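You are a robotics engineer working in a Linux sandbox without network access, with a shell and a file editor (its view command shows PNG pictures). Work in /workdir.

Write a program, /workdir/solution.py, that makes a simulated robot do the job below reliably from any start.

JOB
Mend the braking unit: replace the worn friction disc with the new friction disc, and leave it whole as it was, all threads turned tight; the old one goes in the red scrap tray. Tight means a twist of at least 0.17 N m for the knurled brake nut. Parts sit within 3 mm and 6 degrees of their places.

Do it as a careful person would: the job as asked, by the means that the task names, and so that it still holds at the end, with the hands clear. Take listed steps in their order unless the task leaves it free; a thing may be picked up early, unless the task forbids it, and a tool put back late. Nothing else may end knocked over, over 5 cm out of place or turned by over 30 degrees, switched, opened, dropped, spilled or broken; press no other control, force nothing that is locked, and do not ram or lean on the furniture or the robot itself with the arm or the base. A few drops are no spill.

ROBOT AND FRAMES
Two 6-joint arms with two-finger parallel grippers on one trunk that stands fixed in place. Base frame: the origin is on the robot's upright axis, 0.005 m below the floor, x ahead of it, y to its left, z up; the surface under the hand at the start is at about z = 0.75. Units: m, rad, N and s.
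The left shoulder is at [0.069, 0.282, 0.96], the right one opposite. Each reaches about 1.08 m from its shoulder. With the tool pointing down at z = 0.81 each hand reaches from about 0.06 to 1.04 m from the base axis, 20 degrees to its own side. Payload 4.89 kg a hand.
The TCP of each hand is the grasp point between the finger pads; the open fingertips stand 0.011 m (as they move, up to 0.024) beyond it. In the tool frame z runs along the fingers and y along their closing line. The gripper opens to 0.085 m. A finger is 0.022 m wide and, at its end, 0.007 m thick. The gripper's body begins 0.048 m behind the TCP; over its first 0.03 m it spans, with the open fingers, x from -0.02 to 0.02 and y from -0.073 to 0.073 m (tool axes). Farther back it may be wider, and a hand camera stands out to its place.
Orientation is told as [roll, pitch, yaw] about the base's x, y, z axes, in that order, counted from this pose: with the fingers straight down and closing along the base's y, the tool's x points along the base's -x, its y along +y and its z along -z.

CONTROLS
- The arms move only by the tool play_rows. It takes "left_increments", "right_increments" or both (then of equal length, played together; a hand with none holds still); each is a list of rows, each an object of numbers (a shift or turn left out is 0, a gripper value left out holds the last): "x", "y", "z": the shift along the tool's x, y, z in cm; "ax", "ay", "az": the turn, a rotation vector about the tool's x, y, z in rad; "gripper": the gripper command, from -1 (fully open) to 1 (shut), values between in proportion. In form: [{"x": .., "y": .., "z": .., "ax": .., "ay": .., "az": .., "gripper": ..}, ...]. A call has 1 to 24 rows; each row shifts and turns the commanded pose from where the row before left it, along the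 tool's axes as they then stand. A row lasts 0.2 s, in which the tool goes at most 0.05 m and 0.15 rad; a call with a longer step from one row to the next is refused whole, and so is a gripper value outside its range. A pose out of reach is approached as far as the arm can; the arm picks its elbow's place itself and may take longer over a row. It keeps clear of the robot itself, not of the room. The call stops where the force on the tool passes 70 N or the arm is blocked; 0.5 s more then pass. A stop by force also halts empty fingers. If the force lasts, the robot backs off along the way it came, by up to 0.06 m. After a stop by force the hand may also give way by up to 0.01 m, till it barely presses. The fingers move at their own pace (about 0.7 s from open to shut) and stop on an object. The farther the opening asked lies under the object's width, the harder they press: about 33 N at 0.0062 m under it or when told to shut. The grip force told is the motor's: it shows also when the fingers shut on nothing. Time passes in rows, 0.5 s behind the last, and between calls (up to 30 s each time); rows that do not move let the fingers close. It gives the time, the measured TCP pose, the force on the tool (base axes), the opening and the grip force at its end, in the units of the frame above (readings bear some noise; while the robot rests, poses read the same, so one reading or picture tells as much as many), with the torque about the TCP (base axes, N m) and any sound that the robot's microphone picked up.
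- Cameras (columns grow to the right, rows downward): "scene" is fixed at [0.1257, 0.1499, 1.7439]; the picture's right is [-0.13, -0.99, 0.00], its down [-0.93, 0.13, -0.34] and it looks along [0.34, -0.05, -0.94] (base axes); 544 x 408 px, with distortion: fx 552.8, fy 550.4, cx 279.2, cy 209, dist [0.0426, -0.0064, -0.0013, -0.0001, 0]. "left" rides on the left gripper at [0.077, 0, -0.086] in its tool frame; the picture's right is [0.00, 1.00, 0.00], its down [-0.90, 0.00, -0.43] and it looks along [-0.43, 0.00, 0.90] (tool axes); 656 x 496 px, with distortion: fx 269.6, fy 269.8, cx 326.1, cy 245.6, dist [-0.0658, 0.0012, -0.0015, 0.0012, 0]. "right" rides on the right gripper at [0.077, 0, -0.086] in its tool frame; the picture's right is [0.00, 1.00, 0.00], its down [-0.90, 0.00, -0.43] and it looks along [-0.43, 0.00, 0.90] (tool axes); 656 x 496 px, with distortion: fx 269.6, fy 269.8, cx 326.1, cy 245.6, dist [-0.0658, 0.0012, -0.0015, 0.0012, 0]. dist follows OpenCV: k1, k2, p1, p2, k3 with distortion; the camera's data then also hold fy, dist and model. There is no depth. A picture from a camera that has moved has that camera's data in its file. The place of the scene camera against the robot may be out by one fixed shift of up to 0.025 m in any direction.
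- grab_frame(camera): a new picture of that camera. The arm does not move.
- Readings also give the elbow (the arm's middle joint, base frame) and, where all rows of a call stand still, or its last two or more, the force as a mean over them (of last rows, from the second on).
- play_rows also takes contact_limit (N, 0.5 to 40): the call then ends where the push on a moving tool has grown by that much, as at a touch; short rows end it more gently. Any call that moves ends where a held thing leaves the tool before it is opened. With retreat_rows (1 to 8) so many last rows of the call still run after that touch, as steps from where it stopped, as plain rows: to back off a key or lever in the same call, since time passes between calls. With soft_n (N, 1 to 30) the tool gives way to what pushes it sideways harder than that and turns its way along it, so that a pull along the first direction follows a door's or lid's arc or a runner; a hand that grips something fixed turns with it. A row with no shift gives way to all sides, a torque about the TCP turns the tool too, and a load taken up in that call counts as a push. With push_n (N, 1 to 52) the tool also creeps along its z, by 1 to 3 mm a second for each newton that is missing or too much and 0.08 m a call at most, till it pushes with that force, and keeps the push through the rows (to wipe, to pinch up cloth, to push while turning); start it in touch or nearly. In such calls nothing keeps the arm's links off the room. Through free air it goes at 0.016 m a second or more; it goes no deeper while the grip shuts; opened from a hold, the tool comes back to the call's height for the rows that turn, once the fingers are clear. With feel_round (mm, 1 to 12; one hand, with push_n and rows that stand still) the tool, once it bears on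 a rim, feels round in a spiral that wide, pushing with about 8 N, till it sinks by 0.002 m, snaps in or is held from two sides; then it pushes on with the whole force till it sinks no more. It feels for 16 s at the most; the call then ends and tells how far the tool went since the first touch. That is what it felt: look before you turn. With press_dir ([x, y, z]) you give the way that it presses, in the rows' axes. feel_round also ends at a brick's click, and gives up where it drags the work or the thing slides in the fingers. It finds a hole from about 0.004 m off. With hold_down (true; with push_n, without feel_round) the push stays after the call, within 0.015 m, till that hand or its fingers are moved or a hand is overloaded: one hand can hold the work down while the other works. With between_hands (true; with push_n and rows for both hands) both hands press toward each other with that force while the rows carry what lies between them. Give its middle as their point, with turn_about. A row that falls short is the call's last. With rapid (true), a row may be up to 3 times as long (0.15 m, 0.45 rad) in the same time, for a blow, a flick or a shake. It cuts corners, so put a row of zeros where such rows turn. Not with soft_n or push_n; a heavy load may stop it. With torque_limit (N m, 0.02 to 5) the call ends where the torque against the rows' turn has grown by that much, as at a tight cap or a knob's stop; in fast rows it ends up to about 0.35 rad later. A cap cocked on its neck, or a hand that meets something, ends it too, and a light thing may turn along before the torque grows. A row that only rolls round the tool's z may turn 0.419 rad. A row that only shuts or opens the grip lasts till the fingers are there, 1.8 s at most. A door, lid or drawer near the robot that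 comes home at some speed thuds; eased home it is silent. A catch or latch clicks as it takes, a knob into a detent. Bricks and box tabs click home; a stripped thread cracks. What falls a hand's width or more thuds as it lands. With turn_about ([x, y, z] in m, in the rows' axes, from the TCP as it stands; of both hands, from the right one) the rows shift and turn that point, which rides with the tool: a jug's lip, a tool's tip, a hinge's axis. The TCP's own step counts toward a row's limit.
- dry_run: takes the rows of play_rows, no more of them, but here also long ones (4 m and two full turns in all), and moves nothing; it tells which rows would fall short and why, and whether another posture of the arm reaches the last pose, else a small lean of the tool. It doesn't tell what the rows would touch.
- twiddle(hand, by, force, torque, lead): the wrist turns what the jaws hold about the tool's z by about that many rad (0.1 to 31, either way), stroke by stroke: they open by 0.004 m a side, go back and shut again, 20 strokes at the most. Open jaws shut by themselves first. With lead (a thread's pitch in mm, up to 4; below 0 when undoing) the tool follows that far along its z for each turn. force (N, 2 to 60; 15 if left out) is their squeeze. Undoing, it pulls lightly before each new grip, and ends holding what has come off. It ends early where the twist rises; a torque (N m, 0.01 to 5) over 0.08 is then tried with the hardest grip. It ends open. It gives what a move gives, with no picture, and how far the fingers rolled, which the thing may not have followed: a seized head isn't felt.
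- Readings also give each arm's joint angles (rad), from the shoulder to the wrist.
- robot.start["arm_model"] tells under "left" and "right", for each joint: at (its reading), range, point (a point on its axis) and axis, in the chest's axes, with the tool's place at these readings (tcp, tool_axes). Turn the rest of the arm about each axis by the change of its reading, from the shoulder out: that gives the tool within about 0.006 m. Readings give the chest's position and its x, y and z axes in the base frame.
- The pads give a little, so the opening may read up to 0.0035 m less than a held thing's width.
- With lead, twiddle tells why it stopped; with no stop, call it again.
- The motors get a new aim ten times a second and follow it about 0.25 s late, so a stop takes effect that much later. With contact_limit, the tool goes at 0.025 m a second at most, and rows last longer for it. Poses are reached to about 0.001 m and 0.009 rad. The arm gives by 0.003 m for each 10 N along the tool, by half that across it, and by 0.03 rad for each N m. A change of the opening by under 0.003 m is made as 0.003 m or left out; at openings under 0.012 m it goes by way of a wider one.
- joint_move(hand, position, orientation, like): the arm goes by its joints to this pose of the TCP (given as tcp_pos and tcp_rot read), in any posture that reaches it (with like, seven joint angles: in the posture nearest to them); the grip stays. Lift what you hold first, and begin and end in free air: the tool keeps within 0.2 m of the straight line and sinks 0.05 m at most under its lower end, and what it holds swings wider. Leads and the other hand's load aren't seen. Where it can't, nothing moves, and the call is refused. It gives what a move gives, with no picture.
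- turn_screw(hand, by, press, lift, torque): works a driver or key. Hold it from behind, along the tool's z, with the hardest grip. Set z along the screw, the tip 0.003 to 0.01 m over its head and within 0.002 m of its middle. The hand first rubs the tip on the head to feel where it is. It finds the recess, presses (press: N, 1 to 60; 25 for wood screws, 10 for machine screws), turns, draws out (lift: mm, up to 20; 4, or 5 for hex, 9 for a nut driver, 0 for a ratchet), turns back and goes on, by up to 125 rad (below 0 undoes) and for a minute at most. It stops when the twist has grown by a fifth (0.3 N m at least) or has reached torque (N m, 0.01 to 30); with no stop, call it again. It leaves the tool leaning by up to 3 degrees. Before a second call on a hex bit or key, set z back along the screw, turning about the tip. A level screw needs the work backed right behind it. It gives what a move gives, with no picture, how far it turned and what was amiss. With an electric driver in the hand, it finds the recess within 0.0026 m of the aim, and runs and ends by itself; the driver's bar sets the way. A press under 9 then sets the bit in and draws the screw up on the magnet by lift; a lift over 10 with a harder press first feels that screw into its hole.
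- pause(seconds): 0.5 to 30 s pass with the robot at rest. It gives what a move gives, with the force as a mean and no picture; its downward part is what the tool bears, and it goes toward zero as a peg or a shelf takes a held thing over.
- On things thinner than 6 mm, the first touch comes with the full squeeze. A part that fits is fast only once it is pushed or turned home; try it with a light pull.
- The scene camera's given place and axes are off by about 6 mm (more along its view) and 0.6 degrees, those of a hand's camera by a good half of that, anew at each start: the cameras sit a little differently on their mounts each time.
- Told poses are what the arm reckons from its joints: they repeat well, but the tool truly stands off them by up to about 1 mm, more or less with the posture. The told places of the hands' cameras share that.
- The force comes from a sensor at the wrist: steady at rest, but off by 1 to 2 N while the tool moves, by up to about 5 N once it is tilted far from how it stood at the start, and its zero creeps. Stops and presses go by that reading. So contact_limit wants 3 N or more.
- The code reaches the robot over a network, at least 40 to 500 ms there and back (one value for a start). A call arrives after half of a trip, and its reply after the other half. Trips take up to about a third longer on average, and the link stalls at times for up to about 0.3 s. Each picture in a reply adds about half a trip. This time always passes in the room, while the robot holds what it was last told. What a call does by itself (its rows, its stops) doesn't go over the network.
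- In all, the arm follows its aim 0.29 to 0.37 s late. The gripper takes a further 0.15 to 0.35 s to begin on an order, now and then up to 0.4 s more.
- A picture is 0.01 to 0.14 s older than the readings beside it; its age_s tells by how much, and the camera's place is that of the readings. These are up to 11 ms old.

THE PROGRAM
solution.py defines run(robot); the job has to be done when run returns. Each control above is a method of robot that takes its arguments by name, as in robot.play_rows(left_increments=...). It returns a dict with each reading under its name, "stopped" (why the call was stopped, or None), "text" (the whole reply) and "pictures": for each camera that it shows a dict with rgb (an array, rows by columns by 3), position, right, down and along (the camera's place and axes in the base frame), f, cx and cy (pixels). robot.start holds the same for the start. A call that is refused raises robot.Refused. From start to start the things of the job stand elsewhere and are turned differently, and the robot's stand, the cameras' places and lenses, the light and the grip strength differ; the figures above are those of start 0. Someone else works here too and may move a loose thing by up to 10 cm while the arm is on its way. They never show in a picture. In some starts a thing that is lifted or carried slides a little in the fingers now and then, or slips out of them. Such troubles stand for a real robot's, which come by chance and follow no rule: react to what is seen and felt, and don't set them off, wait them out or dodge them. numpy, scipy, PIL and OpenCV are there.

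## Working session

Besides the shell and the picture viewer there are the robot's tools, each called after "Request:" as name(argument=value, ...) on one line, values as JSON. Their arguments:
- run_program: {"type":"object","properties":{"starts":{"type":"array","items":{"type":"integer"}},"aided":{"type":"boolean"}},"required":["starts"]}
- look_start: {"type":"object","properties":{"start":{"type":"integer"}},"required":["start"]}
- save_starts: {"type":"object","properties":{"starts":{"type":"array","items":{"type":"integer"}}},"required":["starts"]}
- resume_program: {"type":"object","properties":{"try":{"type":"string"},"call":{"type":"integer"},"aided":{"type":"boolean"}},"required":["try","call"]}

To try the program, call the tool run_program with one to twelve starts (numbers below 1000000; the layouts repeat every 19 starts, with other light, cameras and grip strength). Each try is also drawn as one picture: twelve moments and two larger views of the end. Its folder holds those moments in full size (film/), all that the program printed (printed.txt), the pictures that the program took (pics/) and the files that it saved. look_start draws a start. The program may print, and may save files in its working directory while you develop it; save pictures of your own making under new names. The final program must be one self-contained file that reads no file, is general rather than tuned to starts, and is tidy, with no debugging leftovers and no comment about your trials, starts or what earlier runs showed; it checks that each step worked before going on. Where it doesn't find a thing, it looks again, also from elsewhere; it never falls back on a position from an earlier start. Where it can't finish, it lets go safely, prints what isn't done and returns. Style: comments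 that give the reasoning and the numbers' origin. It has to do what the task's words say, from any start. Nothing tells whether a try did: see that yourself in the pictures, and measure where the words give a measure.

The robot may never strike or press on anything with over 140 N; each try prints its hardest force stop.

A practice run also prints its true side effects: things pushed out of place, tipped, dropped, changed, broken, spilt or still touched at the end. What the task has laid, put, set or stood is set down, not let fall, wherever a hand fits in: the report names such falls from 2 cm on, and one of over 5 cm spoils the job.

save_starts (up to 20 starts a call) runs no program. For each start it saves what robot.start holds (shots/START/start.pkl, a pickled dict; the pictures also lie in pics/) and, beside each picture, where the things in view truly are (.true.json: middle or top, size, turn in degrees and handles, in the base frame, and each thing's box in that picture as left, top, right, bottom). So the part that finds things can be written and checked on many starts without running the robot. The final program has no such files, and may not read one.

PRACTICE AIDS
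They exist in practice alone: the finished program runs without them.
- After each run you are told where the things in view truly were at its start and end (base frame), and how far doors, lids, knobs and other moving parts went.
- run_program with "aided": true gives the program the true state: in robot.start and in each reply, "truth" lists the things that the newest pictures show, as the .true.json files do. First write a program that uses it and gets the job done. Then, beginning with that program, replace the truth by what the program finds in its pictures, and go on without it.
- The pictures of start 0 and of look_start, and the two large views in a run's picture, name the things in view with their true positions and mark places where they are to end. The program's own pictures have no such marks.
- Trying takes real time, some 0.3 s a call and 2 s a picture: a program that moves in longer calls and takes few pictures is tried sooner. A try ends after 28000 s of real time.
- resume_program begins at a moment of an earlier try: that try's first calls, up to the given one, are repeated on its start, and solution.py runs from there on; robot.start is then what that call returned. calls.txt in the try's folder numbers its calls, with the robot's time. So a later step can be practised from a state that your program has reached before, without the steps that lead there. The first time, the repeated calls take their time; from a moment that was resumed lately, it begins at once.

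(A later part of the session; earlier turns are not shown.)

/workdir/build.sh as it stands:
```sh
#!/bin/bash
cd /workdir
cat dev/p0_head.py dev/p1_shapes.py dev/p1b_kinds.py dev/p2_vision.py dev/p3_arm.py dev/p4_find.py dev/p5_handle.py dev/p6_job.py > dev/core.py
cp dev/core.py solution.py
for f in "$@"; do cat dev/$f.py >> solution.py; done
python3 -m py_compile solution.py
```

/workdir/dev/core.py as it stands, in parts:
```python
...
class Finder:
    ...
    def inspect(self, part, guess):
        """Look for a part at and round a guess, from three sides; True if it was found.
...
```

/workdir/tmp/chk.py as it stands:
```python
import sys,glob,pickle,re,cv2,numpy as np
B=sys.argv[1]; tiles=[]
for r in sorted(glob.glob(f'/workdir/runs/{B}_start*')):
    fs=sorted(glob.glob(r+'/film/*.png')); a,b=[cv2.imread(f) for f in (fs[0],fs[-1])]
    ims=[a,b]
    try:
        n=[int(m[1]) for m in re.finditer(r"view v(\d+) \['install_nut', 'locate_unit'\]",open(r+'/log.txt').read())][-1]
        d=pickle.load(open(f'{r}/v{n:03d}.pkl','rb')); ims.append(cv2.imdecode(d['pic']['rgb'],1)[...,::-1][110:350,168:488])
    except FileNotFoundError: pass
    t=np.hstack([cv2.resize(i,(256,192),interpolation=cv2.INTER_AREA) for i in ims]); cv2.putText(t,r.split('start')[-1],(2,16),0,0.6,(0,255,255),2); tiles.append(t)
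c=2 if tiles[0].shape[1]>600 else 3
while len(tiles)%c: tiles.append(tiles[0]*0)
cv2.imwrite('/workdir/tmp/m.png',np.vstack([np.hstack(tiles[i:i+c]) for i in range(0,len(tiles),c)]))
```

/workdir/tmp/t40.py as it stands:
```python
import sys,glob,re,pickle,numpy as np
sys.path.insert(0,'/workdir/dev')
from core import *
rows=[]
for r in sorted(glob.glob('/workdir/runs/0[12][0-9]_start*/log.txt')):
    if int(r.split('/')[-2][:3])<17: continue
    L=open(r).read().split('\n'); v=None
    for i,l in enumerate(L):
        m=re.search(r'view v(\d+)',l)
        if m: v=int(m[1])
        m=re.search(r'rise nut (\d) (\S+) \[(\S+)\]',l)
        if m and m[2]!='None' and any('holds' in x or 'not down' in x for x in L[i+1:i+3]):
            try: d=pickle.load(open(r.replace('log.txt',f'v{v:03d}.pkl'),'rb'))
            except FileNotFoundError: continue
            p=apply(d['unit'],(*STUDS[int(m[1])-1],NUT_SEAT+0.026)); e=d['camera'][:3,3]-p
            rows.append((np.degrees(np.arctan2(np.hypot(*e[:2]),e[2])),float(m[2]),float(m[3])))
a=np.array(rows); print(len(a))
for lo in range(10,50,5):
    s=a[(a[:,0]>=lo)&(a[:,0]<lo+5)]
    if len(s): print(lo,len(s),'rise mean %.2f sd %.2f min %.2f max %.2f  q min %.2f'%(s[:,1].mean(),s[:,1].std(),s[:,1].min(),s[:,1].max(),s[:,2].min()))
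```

Request:
run_program(starts=[137,146,147,148,149,151,152,154,156,160,161,164])

```text
start 137: the program ran to its end; ended at 1101 s after 479 calls; force stops 0; side effects: none; picture: runs/027_start137/film.png
truly, at the start (base frame, m): braking unit middle [0.441, 0.107, 0.797], turned -166.0 degrees; new friction disc middle [0.568, 0.371, 0.768], turned 80.0 degrees; red brake cover middle [0.441, 0.107, 0.841], turned -166.0 degrees; red scrap tray top [0.541, -0.203, 0.756], turned -91.0 degrees; spares board middle [0.503, 0.336, 0.756], turned -91.0 degrees; brake leaflet middle [0.712, 0.014, 0.884], turned -88.0 degrees; red scrap tray middle [0.541, -0.203, 0.764], turned -91.0 degrees
truly, at the end (base frame, m): braking unit middle [0.441, 0.107, 0.797], turned -165.0 degrees; red brake cover middle [0.441, 0.107, 0.841], turned -165.0 degrees; worn friction disc middle [0.541, -0.204, 0.766], turned 167.0 degrees; red scrap tray top [0.541, -0.203, 0.756], turned -91.0 degrees; brake leaflet middle [0.712, 0.014, 0.884], turned -88.0 degrees; spares board middle [0.503, 0.336, 0.756], turned -91.0 degrees
[768 v66] nut 1 is down and holds 0.24 N m
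[895 v73] nut 2 is down and holds 0.21 N m
[1027 v80] nut 3 is down and holds 0.22 N m
[1099 v89] the cover is home, pressed with 20 N
[1101 v89] Done: the new disc is in, the nuts are tight, the cover is on, the worn disc is in the tray.

start 146: the program ran to its end; ended at 1362 s after 602 calls; force stops 0; side effects: none; picture: runs/027_start146/film.png
truly, at the start (base frame, m): braking unit middle [0.671, 0.086, 0.799], turned -136.0 degrees; new friction disc middle [0.97, 0.362, 0.772], turned -77.0 degrees; red brake cover middle [0.671, 0.086, 0.843], turned -136.0 degrees; red scrap tray top [0.631, -0.134, 0.758], turned -135.0 degrees; red scrap tray middle [0.631, -0.134, 0.766], turned -135.0 degrees
truly, at the end (base frame, m): braking unit middle [0.671, 0.085, 0.799], turned -136.0 degrees; red brake cover middle [0.671, 0.085, 0.843], turned -136.0 degrees; worn friction disc middle [0.632, -0.134, 0.768], turned -154.0 degrees; red scrap tray top [0.631, -0.134, 0.758], turned -135.0 degrees; brake leaflet middle [0.945, 0.041, 0.886], turned -129.0 degrees; red scrap tray middle [0.631, -0.134, 0.766], turned -135.0 degrees
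[618 v57] fit the pressure plate: the pressure plate has slipped out of the fingers
[833 v74] nut 1 is down and holds 0.23 N m
[866 v79] fit and tighten nut 2: nut 2 has slipped out of the fingers
[1151 v101] nut 2 is down and holds 0.21 N m
[1288 v108] nut 3 is down and holds 0.22 N m
[1360 v117] the cover is home, pressed with 28 N
[1362 v117] Done: the new disc is in, the nuts are tight, the cover is on, the worn disc is in the tray.

start 147: the program ran to its end; ended at 1137 s after 495 calls; force stops 0; side effects: none; picture: runs/027_start147/film.png
truly, at the start (base frame, m): braking unit middle [0.633, 0.184, 0.784], turned -135.0 degrees; new friction disc middle [0.628, 0.355, 0.757], turned 126.0 degrees; red brake cover middle [0.633, 0.184, 0.828], turned -135.0 degrees; red scrap tray top [0.719, -0.223, 0.743], turned -108.0 degrees; spares board middle [0.624, 0.391, 0.743], turned -75.0 degrees; red scrap tray middle [0.719, -0.223, 0.751], turned -108.0 degrees; brake leaflet middle [0.885, 0.108, 0.871], turned -86.0 degrees
truly, at the end (base frame, m): braking unit middle [0.633, 0.184, 0.784], turned -135.0 degrees; red brake cover middle [0.633, 0.184, 0.828], turned -135.0 degrees; worn friction disc middle [0.719, -0.224, 0.753], turned 174.0 degrees; red scrap tray top [0.719, -0.223, 0.743], turned -108.0 degrees; brake leaflet middle [0.885, 0.108, 0.871], turned -86.0 degrees; spares board middle [0.624, 0.391, 0.743], turned -75.0 degrees
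[793 v66] nut 1 is down and holds 0.26 N m
[927 v73] nut 2 is down and holds 0.24 N m
[1063 v80] nut 3 is down and holds 0.23 N m
[1135 v89] the cover is home, pressed with 17 N
[1136 v89] Done: the new disc is in, the nuts are tight, the cover is on, the worn disc is in the tray.

start 148: the program ran to its end; ended at 1232 s after 492 calls; force stops 0; side effects: none; picture: runs/027_start148/film.png
truly, at the start (base frame, m): braking unit middle [0.643, 0.119, 0.788], turned -126.0 degrees; new friction disc middle [0.845, 0.34, 0.76], turned 127.0 degrees; red brake cover middle [0.643, 0.119, 0.832], turned -126.0 degrees; red scrap tray top [0.674, -0.156, 0.747], turned -109.0 degrees; red scrap tray middle [0.674, -0.156, 0.756], turned -109.0 degrees
truly, at the end (base frame, m): braking unit middle [0.643, 0.119, 0.788], turned -126.0 degrees; red brake cover middle [0.643, 0.119, 0.832], turned -126.0 degrees; worn friction disc middle [0.674, -0.156, 0.757], turned -154.0 degrees; red scrap tray top [0.674, -0.156, 0.747], turned -109.0 degrees; brake leaflet middle [0.966, 0.054, 0.876], turned -125.0 degrees; red scrap tray middle [0.674, -0.156, 0.756], turned -109.0 degrees
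[844 v66] nut 1 is down and holds 0.23 N m
[993 v73] nut 2 is down and holds 0.21 N m
[1147 v80] nut 3 is down and holds 0.22 N m
[1230 v89] the cover is home, pressed with 28 N
[1232 v89] Done: the new disc is in, the nuts are tight, the cover is on, the worn disc is in the tray.

start 149: the program ran to its end; ended at 1043 s after 483 calls; force stops 0; side effects: none; picture: runs/027_start149/film.png
truly, at the start (base frame, m): braking unit middle [0.493, 0.166, 0.789], turned -99.0 degrees; new friction disc middle [0.751, 0.409, 0.76], turned -92.0 degrees; red brake cover middle [0.493, 0.166, 0.833], turned -99.0 degrees; red scrap tray top [0.59, -0.19, 0.748], turned -106.0 degrees; red scrap tray middle [0.59, -0.19, 0.756], turned -106.0 degrees; spares board middle [0.687, 0.413, 0.748], turned -101.0 degrees; brake leaflet middle [0.842, 0.117, 0.876], turned -96.0 degrees
truly, at the end (base frame, m): braking unit middle [0.493, 0.166, 0.789], turned -99.0 degrees; red brake cover middle [0.493, 0.166, 0.833], turned -99.0 degrees; worn friction disc middle [0.59, -0.19, 0.758], turned -130.0 degrees; red scrap tray top [0.59, -0.19, 0.748], turned -106.0 degrees; brake leaflet middle [0.842, 0.117, 0.876], turned -96.0 degrees; spares board middle [0.687, 0.413, 0.748], turned -101.0 degrees
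[726 v66] nut 1 is down and holds 0.21 N m
[847 v73] nut 2 is down and holds 0.21 N m
[975 v80] nut 3 is down and holds 0.21 N m
[1041 v89] the cover is home, pressed with 26 N
[1043 v89] Done: the new disc is in, the nuts are tight, the cover is on, the worn disc is in the tray.

start 151: the program ran to its end; ended at 1538 s after 624 calls; force stops 0; side effects: none; picture: runs/027_start151/film.png
truly, at the start (base frame, m): braking unit middle [0.885, 0.162, 0.791], turned -120.0 degrees; new friction disc middle [1.066, 0.261, 0.764], turned 124.0 degrees; red brake cover middle [0.885, 0.162, 0.835], turned -120.0 degrees; red scrap tray top [0.615, -0.197, 0.75], turned -145.0 degrees; red scrap tray middle [0.615, -0.197, 0.758], turned -145.0 degrees
truly, at the end (base frame, m): braking unit middle [0.885, 0.162, 0.791], turned -120.0 degrees; red brake cover middle [0.885, 0.162, 0.835], turned -120.0 degrees; worn friction disc middle [0.615, -0.197, 0.76], turned -159.0 degrees; red scrap tray top [0.615, -0.197, 0.75], turned -145.0 degrees; spares board middle [1.069, 0.208, 0.75], turned -146.0 degrees; brake leaflet middle [0.942, -0.172, 0.879], turned -142.0 degrees
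[259 v26] undo nut 1: nut 1 has slipped out of the fingers
[614 v47] take the pressure plate off: the pressure plate has slipped out of the fingers
[1170 v108] nut 1 is down and holds 0.24 N m
[1312 v115] nut 2 is down and holds 0.21 N m
[1455 v122] nut 3 is down and holds 0.23 N m
[1536 v131] the cover is home, pressed with 24 N
[1538 v131] Done: the new disc is in, the nuts are tight, the cover is on, the worn disc is in the tray.

start 152: the program ran to its end; ended at 1060 s after 484 calls; force stops 0; side effects: none; picture: runs/027_start152/film.png
truly, at the start (base frame, m): braking unit middle [0.454, 0.14, 0.79], turned -55.0 degrees; new friction disc middle [0.424, 0.449, 0.762], turned 122.0 degrees; red brake cover middle [0.454, 0.14, 0.834], turned -55.0 degrees; red scrap tray top [0.586, -0.144, 0.749], turned -82.0 degrees; red scrap tray middle [0.586, -0.144, 0.758], turned -82.0 degrees; brake leaflet middle [0.73, 0.137, 0.878], turned -82.0 degrees; spares board middle [0.483, 0.454, 0.749], turned -78.0 degrees
truly, at the end (base frame, m): braking unit middle [0.454, 0.14, 0.79], turned -55.0 degrees; red brake cover middle [0.454, 0.14, 0.834], turned -56.0 degrees; worn friction disc middle [0.587, -0.144, 0.759], turned -67.0 degrees; red scrap tray top [0.586, -0.144, 0.749], turned -82.0 degrees; brake leaflet middle [0.73, 0.137, 0.878], turned -82.0 degrees; red scrap tray middle [0.586, -0.144, 0.758], turned -82.0 degrees; spares board middle [0.483, 0.454, 0.749], turned -78.0 degrees
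[742 v66] nut 1 is down and holds 0.22 N m
[868 v73] nut 2 is down and holds 0.23 N m
[993 v80] nut 3 is down and holds 0.21 N m
[1059 v89] the cover is home, pressed with 20 N
[1060 v89] Done: the new disc is in, the nuts are tight, the cover is on, the worn disc is in the tray.

start 154: the program ran to its end; ended at 1253 s after 490 calls; force stops 0; side effects: none; picture: runs/027_start154/film.png
truly, at the start (base frame, m): braking unit middle [0.666, 0.091, 0.789], turned -99.0 degrees; new friction disc middle [0.863, 0.327, 0.762], turned 60.0 degrees; red brake cover middle [0.666, 0.091, 0.833], turned -99.0 degrees; red scrap tray top [0.602, -0.14, 0.748], turned -113.0 degrees; red scrap tray middle [0.602, -0.14, 0.757], turned -113.0 degrees
truly, at the end (base frame, m): braking unit middle [0.666, 0.091, 0.789], turned -99.0 degrees; red brake cover middle [0.666, 0.091, 0.833], turned -100.0 degrees; worn friction disc middle [0.603, -0.14, 0.758], turned -126.0 degrees; red scrap tray top [0.603, -0.14, 0.748], turned -113.0 degrees; brake leaflet middle [0.93, 0.002, 0.877], turned -127.0 degrees; red scrap tray middle [0.603, -0.14, 0.757], turned -113.0 degrees
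[871 v67] nut 1 is down and holds 0.21 N m
[1015 v74] nut 2 is down and holds 0.26 N m
[1167 v81] nut 3 is down and holds 0.21 N m
[1251 v90] the cover is home, pressed with 26 N
[1253 v90] Done: the new disc is in, the nuts are tight, the cover is on, the worn disc is in the tray.

start 156: the program ran to its end; ended at 1169 s after 517 calls; force stops 0; side effects: none; picture: runs/027_start156/film.png
truly, at the start (base frame, m): braking unit middle [0.441, 0.107, 0.792], turned -166.0 degrees; new friction disc middle [0.568, 0.371, 0.763], turned 80.0 degrees; red brake cover middle [0.441, 0.107, 0.836], turned -166.0 degrees; red scrap tray top [0.541, -0.203, 0.751], turned -91.0 degrees; spares board middle [0.503, 0.336, 0.751], turned -91.0 degrees; red scrap tray middle [0.541, -0.203, 0.759], turned -91.0 degrees; brake leaflet middle [0.712, 0.014, 0.88], turned -88.0 degrees
truly, at the end (base frame, m): braking unit middle [0.441, 0.107, 0.792], turned -166.0 degrees; red brake cover middle [0.441, 0.107, 0.836], turned -166.0 degrees; worn friction disc middle [0.542, -0.204, 0.761], turned 168.0 degrees; red scrap tray top [0.541, -0.203, 0.751], turned -91.0 degrees; brake leaflet middle [0.712, 0.014, 0.88], turned -88.0 degrees; spares board middle [0.503, 0.336, 0.751], turned -91.0 degrees
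[626 v57] fit the pressure plate: the pressure plate has slipped out of the fingers
[838 v74] nut 1 is down and holds 0.21 N m
[966 v81] nut 2 is down and holds 0.21 N m
[1098 v88] nut 3 is down and holds 0.23 N m
[1167 v97] the cover is home, pressed with 19 N
[1169 v97] Done: the new disc is in, the nuts are tight, the cover is on, the worn disc is in the tray.

start 160: the program ran to its end; ended at 1161 s after 530 calls; force stops 0; side effects: none; picture: runs/027_start160/film.png
truly, at the start (base frame, m): braking unit middle [0.898, 0.172, 0.782], turned 165.0 degrees; new friction disc middle [1.108, 0.232, 0.755], turned -2.0 degrees; red brake cover middle [0.898, 0.172, 0.826], turned 165.0 degrees; red scrap tray top [0.737, -0.184, 0.741], turned -140.0 degrees; red scrap tray middle [0.737, -0.184, 0.749], turned -140.0 degrees
truly, at the end (base frame, m): braking unit middle [0.898, 0.172, 0.782], turned 166.0 degrees; red brake cover middle [0.898, 0.172, 0.826], turned 166.0 degrees; worn friction disc middle [0.737, -0.185, 0.751], turned 146.0 degrees; red scrap tray top [0.737, -0.184, 0.741], turned -140.0 degrees; spares board middle [1.121, 0.231, 0.741], turned -139.0 degrees; brake leaflet middle [1.054, -0.153, 0.869], turned -140.0 degrees
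[831 v81] nut 1 is down and holds 0.24 N m
[958 v88] nut 2 is down and holds 0.25 N m
[1088 v95] nut 3 is down and holds 0.25 N m
[1159 v104] the cover is home, pressed with 28 N
[1161 v104] Done: the new disc is in, the nuts are tight, the cover is on, the worn disc is in the tray.

start 161: the program ran to its end; ended at 1115 s after 487 calls; force stops 0; side effects: none; picture: runs/027_start161/film.png
truly, at the start (base frame, m): braking unit middle [0.719, 0.079, 0.784], turned -129.0 degrees; new friction disc middle [0.75, 0.492, 0.757], turned 56.0 degrees; red brake cover middle [0.719, 0.079, 0.828], turned -129.0 degrees; red scrap tray top [0.908, -0.102, 0.743], turned -69.0 degrees; spares board middle [0.765, 0.458, 0.743], turned -112.0 degrees
truly, at the end (base frame, m): braking unit middle [0.719, 0.079, 0.784], turned -130.0 degrees; red brake cover middle [0.719, 0.079, 0.828], turned -129.0 degrees; worn friction disc middle [0.908, -0.103, 0.753], turned -114.0 degrees; red scrap tray top [0.908, -0.102, 0.743], turned -69.0 degrees; brake leaflet middle [1.009, 0.235, 0.872], turned -83.0 degrees; red scrap tray middle [0.908, -0.102, 0.752], turned -69.0 degrees
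[776 v66] nut 1 is down and holds 0.21 N m
[909 v73] nut 2 is down and holds 0.21 N m
[1041 v80] nut 3 is down and holds 0.23 N m
[1113 v89] the cover is home, pressed with 21 N
[1115 v89] Done: the new disc is in, the nuts are tight, the cover is on, the worn disc is in the tray.

start 164: the program ran to its end; ended at 1229 s after 489 calls; force stops 0; side effects: none; picture: runs/027_start164/film.png
truly, at the start (base frame, m): braking unit middle [0.833, 0.14, 0.78], turned -47.0 degrees; new friction disc middle [0.932, 0.484, 0.753], turned 65.0 degrees; red brake cover middle [0.833, 0.14, 0.825], turned -47.0 degrees; red scrap tray top [0.929, -0.154, 0.739], turned -59.0 degrees
truly, at the end (base frame, m): braking unit middle [0.833, 0.14, 0.78], turned -47.0 degrees; red brake cover middle [0.833, 0.14, 0.825], turned -47.0 degrees; worn friction disc middle [0.929, -0.153, 0.75], turned -41.0 degrees; red scrap tray top [0.929, -0.154, 0.739], turned -59.0 degrees; brake leaflet middle [1.096, 0.189, 0.868], turned -95.0 degrees; red scrap tray middle [0.929, -0.154, 0.748], turned -59.0 degrees
[854 v66] nut 1 is down and holds 0.22 N m
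[998 v73] nut 2 is down and holds 0.26 N m
[1144 v80] nut 3 is down and holds 0.24 N m
[1227 v89] the cover is home, pressed with 25 N
[1229 v89] Done: the new disc is in, the nuts are tight, the cover is on, the worn disc is in the tray.
```

```bash
cd /workdir && sed 's/<17/<27/' tmp/t40.py > tmp/t40b.py && python3 tmp/t40b.py; grep -h "rise nut" runs/027*/log.txt | awk '{if($5=="None") n[$6]++; else print $5, $6} END{for(k in n) printf "None %s ", k > "/dev/stderr"}' | sort -n | sed -n '1,2p;$p'; echo; grep -h "inspect the scrap" runs/027*/log.txt | sed 's/.*t[0-9.]* \[/[/' | tr '\n' ' '; echo; grep -c "inspect.*False" runs/027*/log.txt | grep -v ':0'; grep -A4 "'calibrate', 'touch_knob'" runs/027_start164/log.txt | cut -c1-200; python3 tmp/chk.py 027
```

```text
36
35 5 rise mean -0.05 sd 0.28 min -0.42 max 0.43  q min 0.90
40 31 rise mean -0.17 sd 0.20 min -0.60 max 0.21  q min 0.84
-0.6 [0.93]
-0.48 [0.91]
0.43 [0.91]

[0.91, 0.91, 0.91]  [0.91, 0.91, 0.91]  [0.93, 0.93, 0.93]  [0.84, 0.93, 0.77]  [0.91, 0.71, 0.91]  [0.91, 0.77, 0.93]  [0.93, 0.93, 0.93]  [0.93, 0.93, 0.78]  [0.82, 0.93, 0.93]  [0.91, 0.92, 0.93]  [0.93, 0.93, 0.93]  [0.93, 0.92, 0.93]  [0.91, 0.91, 0.92]  [0.91, 0.91, 0.88]  [0.93, 0.93, 0.93]  [0.93, 0.93, 0.93]  [0.91, 0.91, 0.91]  [0.91, 0.91, 0.91]  [0.93, 0.92, 0.92]  [0.93, 0.92, 0.9]  [0.93, 0.76, 0.8]  [0.84, 0.78, 0.72]  [0.91, 0.72, 0.9]  [0.91, 0.65, 0.91]  
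[43]   view v007 ['calibrate', 'touch_knob']
[46]    . play_rows {'left_increments': 1} [0.8328, 0.1395, 0.9158] [0.0, -0.002, -0.183] F [-0.1, -0.2, -0.1] Tz 0.0 gap 0.0 35.5 q6 0.0 
[50]    . play_rows {'left_increments': 24, 'contact_limit': 4} [0.8331, 0.1398, 0.8942] [0.0, -0.002, -0.183] F [0.0, 0.5, 1.3] Tz 0.0 gap 0.0 33.5 q6 0.0 ["stopped in row 17 (left hand): the force o
[52]    . play_rows {'left_increments': 4, 'contact_limit': 4} [0.833, 0.1398, 0.8942] [0.0, -0.002, -0.183] F [-0.7, 0.6, 1.7] Tz 0.0 gap 0.0 34.1 q6 0.0 ["stopped in row 3 (left hand): the force on 
[53]    . play_rows {'left_increments': 2} [0.833, 0.1397, 0.9099] [0.0, -0.002, -0.183] F [0.0, -0.2, -0.7] Tz -0.01 gap 0.0 35.7 q6 0.0 
None [0.07] None [0.13] None [0.08] None [0.09] None [0.15] None [0.16] None [0.01] None [0.02] None [0.03] None [0.0] None [0.04] None [0.05] None [0.1] None [0.11] None [0.2] 
```

View /workdir/tmp/m.png

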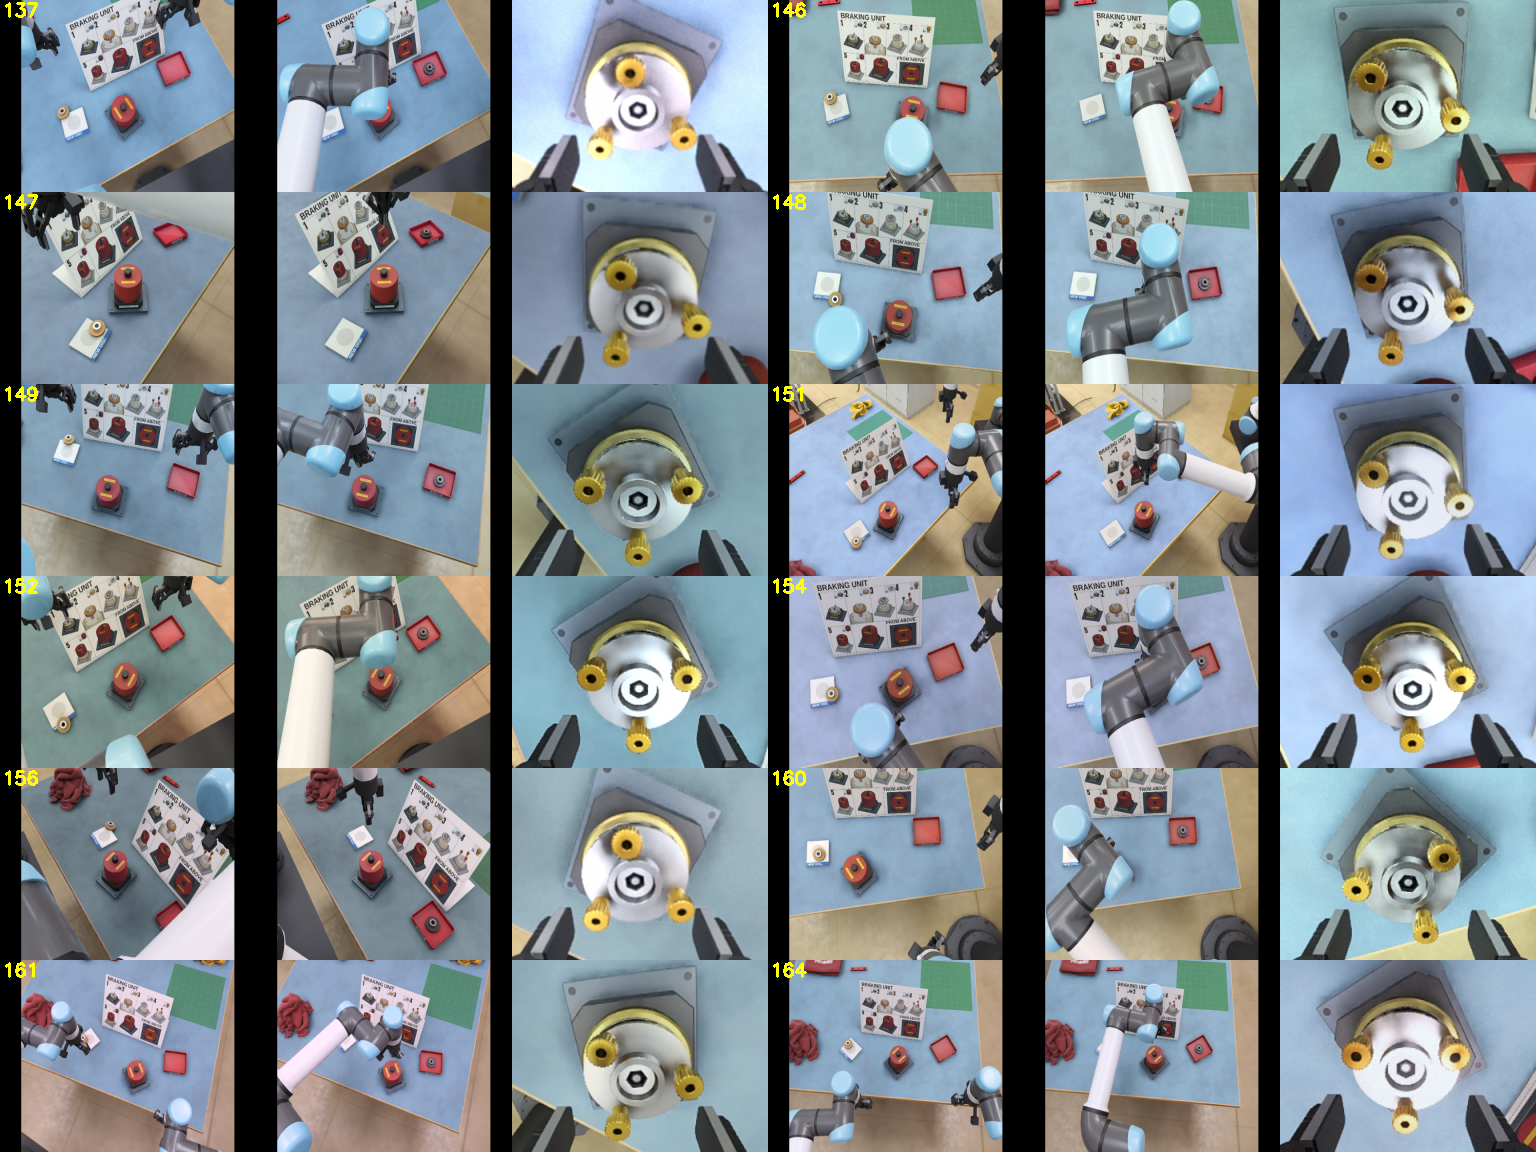

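```bash
cd /workdir && ./build.sh && cmp solution.py dev/core.py && rm -rf dev_bak27 && cp -r dev dev_bak27 && md5sum solution.py && grep -nE "open\(|pickle|truth|import |start [0-9]|trial|practice|debug" solution.py; awk 'length>120' solution.py | wc -l; python3 -m pyflakes solution.py 2>&1 | head
```

```text
e97d9b6491f8eb9bc7873402a06bda20  solution.py
11:from collections import namedtuple
12:from functools import cache, partial
13:from itertools import chain, product
15:import cv2
16:import numpy as np
17:from scipy.spatial.transform import Rotation
0
python3.13: No module named pyflakes
```

Request:
run_program(starts=[165,166,167,168,169,170,171,172,173,174,175,176])

```text
start 165: the program ran to its end; ended at 1369 s after 563 calls; force stops 0; side effects: none; picture: runs/028_start165/film.png
truly, at the start (base frame, m): braking unit middle [0.671, 0.086, 0.793], turned -136.0 degrees; new friction disc middle [0.97, 0.362, 0.766], turned -77.0 degrees; red brake cover middle [0.671, 0.086, 0.837], turned -136.0 degrees; red scrap tray top [0.631, -0.134, 0.752], turned -135.0 degrees; red scrap tray middle [0.631, -0.134, 0.76], turned -135.0 degrees; spares board middle [0.914, 0.36, 0.752], turned -107.0 degrees; brake leaflet middle [0.945, 0.041, 0.881], turned -129.0 degrees
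truly, at the end (base frame, m): braking unit middle [0.671, 0.086, 0.793], turned -136.0 degrees; red brake cover middle [0.671, 0.086, 0.837], turned -136.0 degrees; worn friction disc middle [0.631, -0.133, 0.762], turned -154.0 degrees; red scrap tray top [0.631, -0.134, 0.752], turned -135.0 degrees; brake leaflet middle [0.945, 0.041, 0.881], turned -129.0 degrees; red scrap tray middle [0.631, -0.134, 0.76], turned -135.0 degrees
nut 1 is down and holds 0.21 N m
nut 2 is down and holds 0.23 N m
fit and tighten nut 3: nut 3 has been moved
nut 3 is down and holds 0.25 N m
the cover is home, pressed with 27 N
Done: the new disc is in, the nuts are tight, the cover is on, the worn disc is in the tray.

start 166: the program ran to its end; ended at 1292 s after 576 calls; force stops 0; side effects: none; picture: runs/028_start166/film.png
truly, at the start (base frame, m): braking unit middle [0.633, 0.184, 0.798], turned -135.0 degrees; new friction disc middle [0.628, 0.355, 0.771], turned 126.0 degrees; red brake cover middle [0.633, 0.184, 0.842], turned -135.0 degrees; red scrap tray top [0.719, -0.223, 0.757], turned -108.0 degrees; spares board middle [0.624, 0.391, 0.757], turned -75.0 degrees; brake leaflet middle [0.885, 0.108, 0.886], turned -86.0 degrees; red scrap tray middle [0.719, -0.223, 0.765], turned -108.0 degrees
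truly, at the end (base frame, m): braking unit middle [0.633, 0.185, 0.798], turned -135.0 degrees; red brake cover middle [0.633, 0.185, 0.842], turned -135.0 degrees; worn friction disc middle [0.718, -0.223, 0.767], turned -171.0 degrees; red scrap tray top [0.719, -0.223, 0.757], turned -108.0 degrees; brake leaflet middle [0.885, 0.108, 0.886], turned -86.0 degrees; spares board middle [0.624, 0.391, 0.757], turned -75.0 degrees
nut 1 is down and holds 0.21 N m
fit and tighten nut 2: nut 2 has slipped out of the fingers
nut 2 is down and holds 0.21 N m
nut 3 is down and holds 0.21 N m
the cover is home, pressed with 18 N
Done: the new disc is in, the nuts are tight, the cover is on, the worn disc is in the tray.

start 167: the program ran to its end; ended at 1284 s after 530 calls; force stops 0; side effects: none; picture: runs/028_start167/film.png
truly, at the start (base frame, m): braking unit middle [0.643, 0.119, 0.787], turned -126.0 degrees; new friction disc middle [0.845, 0.34, 0.759], turned 127.0 degrees; red brake cover middle [0.643, 0.119, 0.831], turned -126.0 degrees; red scrap tray top [0.674, -0.156, 0.746], turned -109.0 degrees; red scrap tray middle [0.674, -0.156, 0.754], turned -109.0 degrees
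truly, at the end (base frame, m): braking unit middle [0.643, 0.119, 0.787], turned -126.0 degrees; red brake cover middle [0.643, 0.119, 0.831], turned -126.0 degrees; worn friction disc middle [0.674, -0.156, 0.756], turned -154.0 degrees; red scrap tray top [0.674, -0.156, 0.746], turned -109.0 degrees; brake leaflet middle [0.966, 0.054, 0.875], turned -125.0 degrees; red scrap tray middle [0.674, -0.156, 0.754], turned -109.0 degrees
nut 1 is down and holds 0.24 N m
nut 2 is down and holds 0.24 N m
fit and tighten nut 3: nut 3 has been moved
nut 3 is down and holds 0.23 N m
the cover is home, pressed with 23 N
Done: the new disc is in, the nuts are tight, the cover is on, the worn disc is in the tray.

start 168: the program ran to its end; ended at 1153 s after 493 calls; force stops 0; side effects: none; picture: runs/028_start168/film.png
truly, at the start (base frame, m): braking unit middle [0.493, 0.166, 0.784], turned -99.0 degrees; new friction disc middle [0.751, 0.409, 0.756], turned -92.0 degrees; red brake cover middle [0.493, 0.166, 0.828], turned -99.0 degrees; red scrap tray top [0.59, -0.19, 0.743], turned -106.0 degrees; spares board middle [0.687, 0.413, 0.743], turned -101.0 degrees; red scrap tray middle [0.59, -0.19, 0.752], turned -106.0 degrees
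truly, at the end (base frame, m): braking unit middle [0.493, 0.166, 0.784], turned -99.0 degrees; red brake cover middle [0.493, 0.166, 0.828], turned -98.0 degrees; worn friction disc middle [0.591, -0.19, 0.753], turned -129.0 degrees; red scrap tray top [0.59, -0.19, 0.743], turned -106.0 degrees; brake leaflet middle [0.842, 0.117, 0.872], turned -96.0 degrees; spares board middle [0.687, 0.413, 0.743], turned -101.0 degrees
nut 1 is down and holds 0.25 N m
nut 2 is down and holds 0.25 N m
nut 3 is down and holds 0.26 N m
the cover is home, pressed with 27 N
Done: the new disc is in, the nuts are tight, the cover is on, the worn disc is in the tray.

start 169: the program ran to its end; ended at 1263 s after 522 calls; force stops 0; side effects: none; picture: runs/028_start169/film.png
truly, at the start (base frame, m): braking unit middle [0.374, 0.056, 0.793], turned -75.0 degrees; new friction disc middle [0.436, 0.394, 0.766], turned -175.0 degrees; red brake cover middle [0.374, 0.056, 0.837], turned -75.0 degrees; red scrap tray top [0.534, -0.205, 0.752], turned -93.0 degrees; brake leaflet middle [0.697, 0.158, 0.88], turned -96.0 degrees; red scrap tray middle [0.534, -0.205, 0.76], turned -93.0 degrees; spares board middle [0.488, 0.382, 0.752], turned -107.0 degrees
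truly, at the end (base frame, m): 
nut 1 is down and holds 0.21 N m
nut 2 is down and holds 0.24 N m
fit and tighten nut 3: nut 3 has slipped out of the fingers
fit and tighten nut 3: the arm falls short of its aim
fit and tighten nut 3: the arm falls short of its aim
fit and tighten nut 3: the arm falls short of its aim
fit and tighten nut 3: the arm falls short of its aim
fit and tighten nut 3: the arm falls short of its aim
fit and tighten nut 3: the arm falls short of its aim
fit and tighten nut 3: the arm falls short of its aim
fit and tighten nut 3: the arm falls short of its aim
fit and tighten nut 3: the arm falls short of its aim
fit and tighten nut 3: the arm falls short of its aim
fit and tighten nut 3: the arm falls short of its aim
Not done: fit and tighten nut 3; fit the cover; press the cover home; take the hand away

start 170: the program ran to its end; ended at 1487 s after 645 calls; force stops 0; side effects: none; picture: runs/028_start170/film.png
truly, at the start (base frame, m): braking unit middle [0.885, 0.162, 0.793], turned -120.0 degrees; new friction disc middle [1.066, 0.261, 0.766], turned 124.0 degrees; red brake cover middle [0.885, 0.162, 0.837], turned -120.0 degrees; red scrap tray top [0.615, -0.197, 0.752], turned -145.0 degrees; red scrap tray middle [0.615, -0.197, 0.76], turned -145.0 degrees
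truly, at the end (base frame, m): braking unit middle [0.885, 0.162, 0.793], turned -120.0 degrees; red brake cover middle [0.885, 0.162, 0.837], turned -120.0 degrees; worn friction disc middle [0.615, -0.197, 0.762], turned -159.0 degrees; red scrap tray top [0.615, -0.197, 0.752], turned -145.0 degrees; spares board middle [1.069, 0.208, 0.752], turned -146.0 degrees; brake leaflet middle [0.942, -0.172, 0.88], turned -142.0 degrees
fit and tighten nut 1: nut 1 has been moved
nut 1 is down and holds 0.24 N m
nut 2 is down and holds 0.24 N m
nut 3 is down and holds 0.22 N m
the cover is home, pressed with 24 N
Done: the new disc is in, the nuts are tight, the cover is on, the worn disc is in the tray.

start 171: the program ran to its end; ended at 1232 s after 492 calls; force stops 0; side effects: none; picture: runs/028_start171/film.png
truly, at the start (base frame, m): braking unit middle [0.454, 0.14, 0.796], turned -55.0 degrees; new friction disc middle [0.424, 0.449, 0.768], turned 122.0 degrees; red brake cover middle [0.454, 0.14, 0.84], turned -55.0 degrees; red scrap tray top [0.586, -0.144, 0.755], turned -82.0 degrees; spares board middle [0.483, 0.454, 0.755], turned -78.0 degrees; red scrap tray middle [0.586, -0.144, 0.763], turned -82.0 degrees; brake leaflet middle [0.73, 0.137, 0.883], turned -82.0 degrees
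truly, at the end (base frame, m): braking unit middle [0.454, 0.14, 0.796], turned -55.0 degrees; red brake cover middle [0.454, 0.14, 0.84], turned -55.0 degrees; worn friction disc middle [0.587, -0.145, 0.765], turned -67.0 degrees; red scrap tray top [0.586, -0.144, 0.755], turned -82.0 degrees; brake leaflet middle [0.73, 0.137, 0.883], turned -82.0 degrees; red scrap tray middle [0.586, -0.144, 0.763], turned -82.0 degrees; spares board middle [0.483, 0.454, 0.755], turned -78.0 degrees
nut 1 is down and holds 0.21 N m
nut 2 is down and holds 0.25 N m
nut 3 is down and holds 0.23 N m
the cover is home, pressed with 27 N
Done: the new disc is in, the nuts are tight, the cover is on, the worn disc is in the tray.

start 172: the program ran to its end; ended at 1077 s after 480 calls; force stops 0; side effects: none; picture: runs/028_start172/film.png
truly, at the start (base frame, m): braking unit middle [0.401, 0.357, 0.785], turned -40.0 degrees; new friction disc middle [0.441, 0.567, 0.758], turned 0.0 degrees; red brake cover middle [0.401, 0.357, 0.829], turned -40.0 degrees; red scrap tray top [0.565, -0.04, 0.744], turned -60.0 degrees; spares board middle [0.467, 0.561, 0.744], turned -85.0 degrees; red scrap tray middle [0.565, -0.04, 0.752], turned -60.0 degrees; brake leaflet middle [0.7, 0.357, 0.872], turned -84.0 degrees
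truly, at the end (base frame, m): braking unit middle [0.402, 0.357, 0.785], turned -40.0 degrees; red brake cover middle [0.402, 0.357, 0.829], turned -40.0 degrees; worn friction disc middle [0.566, -0.04, 0.754], turned -91.0 degrees; red scrap tray top [0.565, -0.04, 0.744], turned -60.0 degrees; brake leaflet middle [0.7, 0.357, 0.872], turned -84.0 degrees; spares board middle [0.467, 0.561, 0.744], turned -85.0 degrees
nut 1 is down and holds 0.22 N m
nut 2 is down and holds 0.22 N m
nut 3 is down and holds 0.23 N m
the cover is home, pressed with 21 N
Done: the new disc is in, the nuts are tight, the cover is on, the worn disc is in the tray.

start 173: the program ran to its end; ended at 1136 s after 483 calls; force stops 0; side effects: none; picture: runs/028_start173/film.png
truly, at the start (base frame, m): braking unit middle [0.666, 0.091, 0.781], turned -99.0 degrees; new friction disc middle [0.863, 0.327, 0.754], turned 60.0 degrees; red brake cover middle [0.666, 0.091, 0.825], turned -99.0 degrees; red scrap tray top [0.602, -0.14, 0.74], turned -113.0 degrees; red scrap tray middle [0.602, -0.14, 0.749], turned -113.0 degrees; brake leaflet middle [0.93, 0.002, 0.869], turned -127.0 degrees
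truly, at the end (base frame, m): braking unit middle [0.666, 0.091, 0.781], turned -99.0 degrees; red brake cover middle [0.666, 0.091, 0.825], turned -99.0 degrees; worn friction disc middle [0.603, -0.141, 0.75], turned -96.0 degrees; red scrap tray top [0.602, -0.14, 0.74], turned -113.0 degrees; brake leaflet middle [0.93, 0.002, 0.869], turned -127.0 degrees; red scrap tray middle [0.602, -0.14, 0.749], turned -113.0 degrees
nut 1 is down and holds 0.24 N m
nut 2 is down and holds 0.21 N m
nut 3 is down and holds 0.21 N m
the cover is home, pressed with 22 N
Done: the new disc is in, the nuts are tight, the cover is on, the worn disc is in the tray.

start 174: the program ran to its end; ended at 1265 s after 509 calls; force stops 0; side effects: none; picture: runs/028_start174/film.png
truly, at the start (base frame, m): braking unit middle [0.732, 0.141, 0.782], turned -111.0 degrees; new friction disc middle [0.829, 0.314, 0.754], turned -147.0 degrees; red brake cover middle [0.732, 0.141, 0.826], turned -111.0 degrees; red scrap tray top [0.617, -0.187, 0.741], turned -124.0 degrees; red scrap tray middle [0.617, -0.187, 0.75], turned -124.0 degrees
truly, at the end (base frame, m): braking unit middle [0.732, 0.141, 0.782], turned -111.0 degrees; red brake cover middle [0.732, 0.141, 0.826], turned -111.0 degrees; worn friction disc middle [0.618, -0.187, 0.751], turned -158.0 degrees; red scrap tray top [0.617, -0.187, 0.741], turned -124.0 degrees; brake leaflet middle [0.955, -0.005, 0.87], turned -133.0 degrees; spares board middle [0.889, 0.296, 0.741], turned -121.0 degrees
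fit the pressure plate: the pressure plate has been moved
nut 1 is down and holds 0.21 N m
nut 2 is down and holds 0.23 N m
nut 3 is down and holds 0.25 N m
the cover is home, pressed with 22 N
Done: the new disc is in, the nuts are tight, the cover is on, the worn disc is in the tray.

start 175: the program ran to its end; ended at 1330 s after 492 calls; force stops 0; side effects: none; picture: runs/028_start175/film.png
truly, at the start (base frame, m): braking unit middle [0.441, 0.107, 0.792], turned -166.0 degrees; new friction disc middle [0.568, 0.371, 0.763], turned 80.0 degrees; red brake cover middle [0.441, 0.107, 0.836], turned -166.0 degrees; red scrap tray top [0.541, -0.203, 0.751], turned -91.0 degrees; red scrap tray middle [0.541, -0.203, 0.759], turned -91.0 degrees; brake leaflet middle [0.712, 0.014, 0.879], turned -88.0 degrees; spares board middle [0.503, 0.336, 0.751], turned -91.0 degrees
truly, at the end (base frame, m): braking unit middle [0.441, 0.107, 0.792], turned -165.0 degrees; red brake cover middle [0.441, 0.107, 0.836], turned -165.0 degrees; worn friction disc middle [0.541, -0.203, 0.761], turned -163.0 degrees; red scrap tray top [0.541, -0.203, 0.751], turned -91.0 degrees; brake leaflet middle [0.712, 0.014, 0.879], turned -88.0 degrees; spares board middle [0.503, 0.336, 0.751], turned -91.0 degrees
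nut 1 is down and holds 0.21 N m
nut 2 is down and holds 0.21 N m
nut 3 is down and holds 0.22 N m
the cover is home, pressed with 28 N
Done: the new disc is in, the nuts are tight, the cover is on, the worn disc is in the tray.

start 176: the program ran to its end; ended at 1061 s after 489 calls; force stops 0; side effects: none; picture: runs/028_start176/film.png
truly, at the start (base frame, m): braking unit middle [0.47, 0.04, 0.79], turned -88.0 degrees; new friction disc middle [0.582, 0.281, 0.763], turned 131.0 degrees; red brake cover middle [0.47, 0.04, 0.834], turned -88.0 degrees; red scrap tray top [0.537, -0.295, 0.749], turned -99.0 degrees; spares board middle [0.603, 0.318, 0.749], turned -119.0 degrees; brake leaflet middle [0.745, -0.118, 0.877], turned -100.0 degrees; red scrap tray middle [0.537, -0.295, 0.757], turned -99.0 degrees
truly, at the end (base frame, m): braking unit middle [0.47, 0.04, 0.79], turned -88.0 degrees; red brake cover middle [0.47, 0.04, 0.834], turned -87.0 degrees; worn friction disc middle [0.537, -0.295, 0.759], turned -107.0 degrees; red scrap tray top [0.537, -0.295, 0.749], turned -99.0 degrees; brake leaflet middle [0.745, -0.118, 0.877], turned -100.0 degrees; spares board middle [0.603, 0.318, 0.749], turned -119.0 degrees
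nut 1 is down and holds 0.26 N m
nut 2 is down and holds 0.23 N m
nut 3 is down and holds 0.25 N m
the cover is home, pressed with 32 N
Done: the new disc is in, the nuts are tight, the cover is on, the worn disc is in the tray.
```

```bash
cd /workdir && ls runs/028_start169 && cat runs/028_start169/printed.txt && wc -l runs/028_start169/calls.txt && wc -l dev/p*.py && md5sum solution.py
```

```text
calls.txt
film
film.png
pics
printed.txt
solution.py
nut 1 is down and holds 0.21 N m
nut 2 is down and holds 0.24 N m
fit and tighten nut 3: nut 3 has slipped out of the fingers
fit and tighten nut 3: the arm falls short of its aim
fit and tighten nut 3: the arm falls short of its aim
fit and tighten nut 3: the arm falls short of its aim
fit and tighten nut 3: the arm falls short of its aim
fit and tighten nut 3: the arm falls short of its aim
fit and tighten nut 3: the arm falls short of its aim
fit and tighten nut 3: the arm falls short of its aim
fit and tighten nut 3: the arm falls short of its aim
fit and tighten nut 3: the arm falls short of its aim
fit and tighten nut 3: the arm falls short of its aim
fit and tighten nut 3: the arm falls short of its aim
Not done: fit and tighten nut 3; fit the cover; press the cover home; take the hand away
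522 runs/028_start169/calls.txt
   74 dev/p0_head.py
  112 dev/p1_shapes.py
  147 dev/p1b_kinds.py
  313 dev/p2_vision.py
  196 dev/p3_arm.py
  360 dev/p4_find.py
  297 dev/p5_handle.py
  318 dev/p6_job.py
 1817 total
e97d9b6491f8eb9bc7873402a06bda20  solution.py
```

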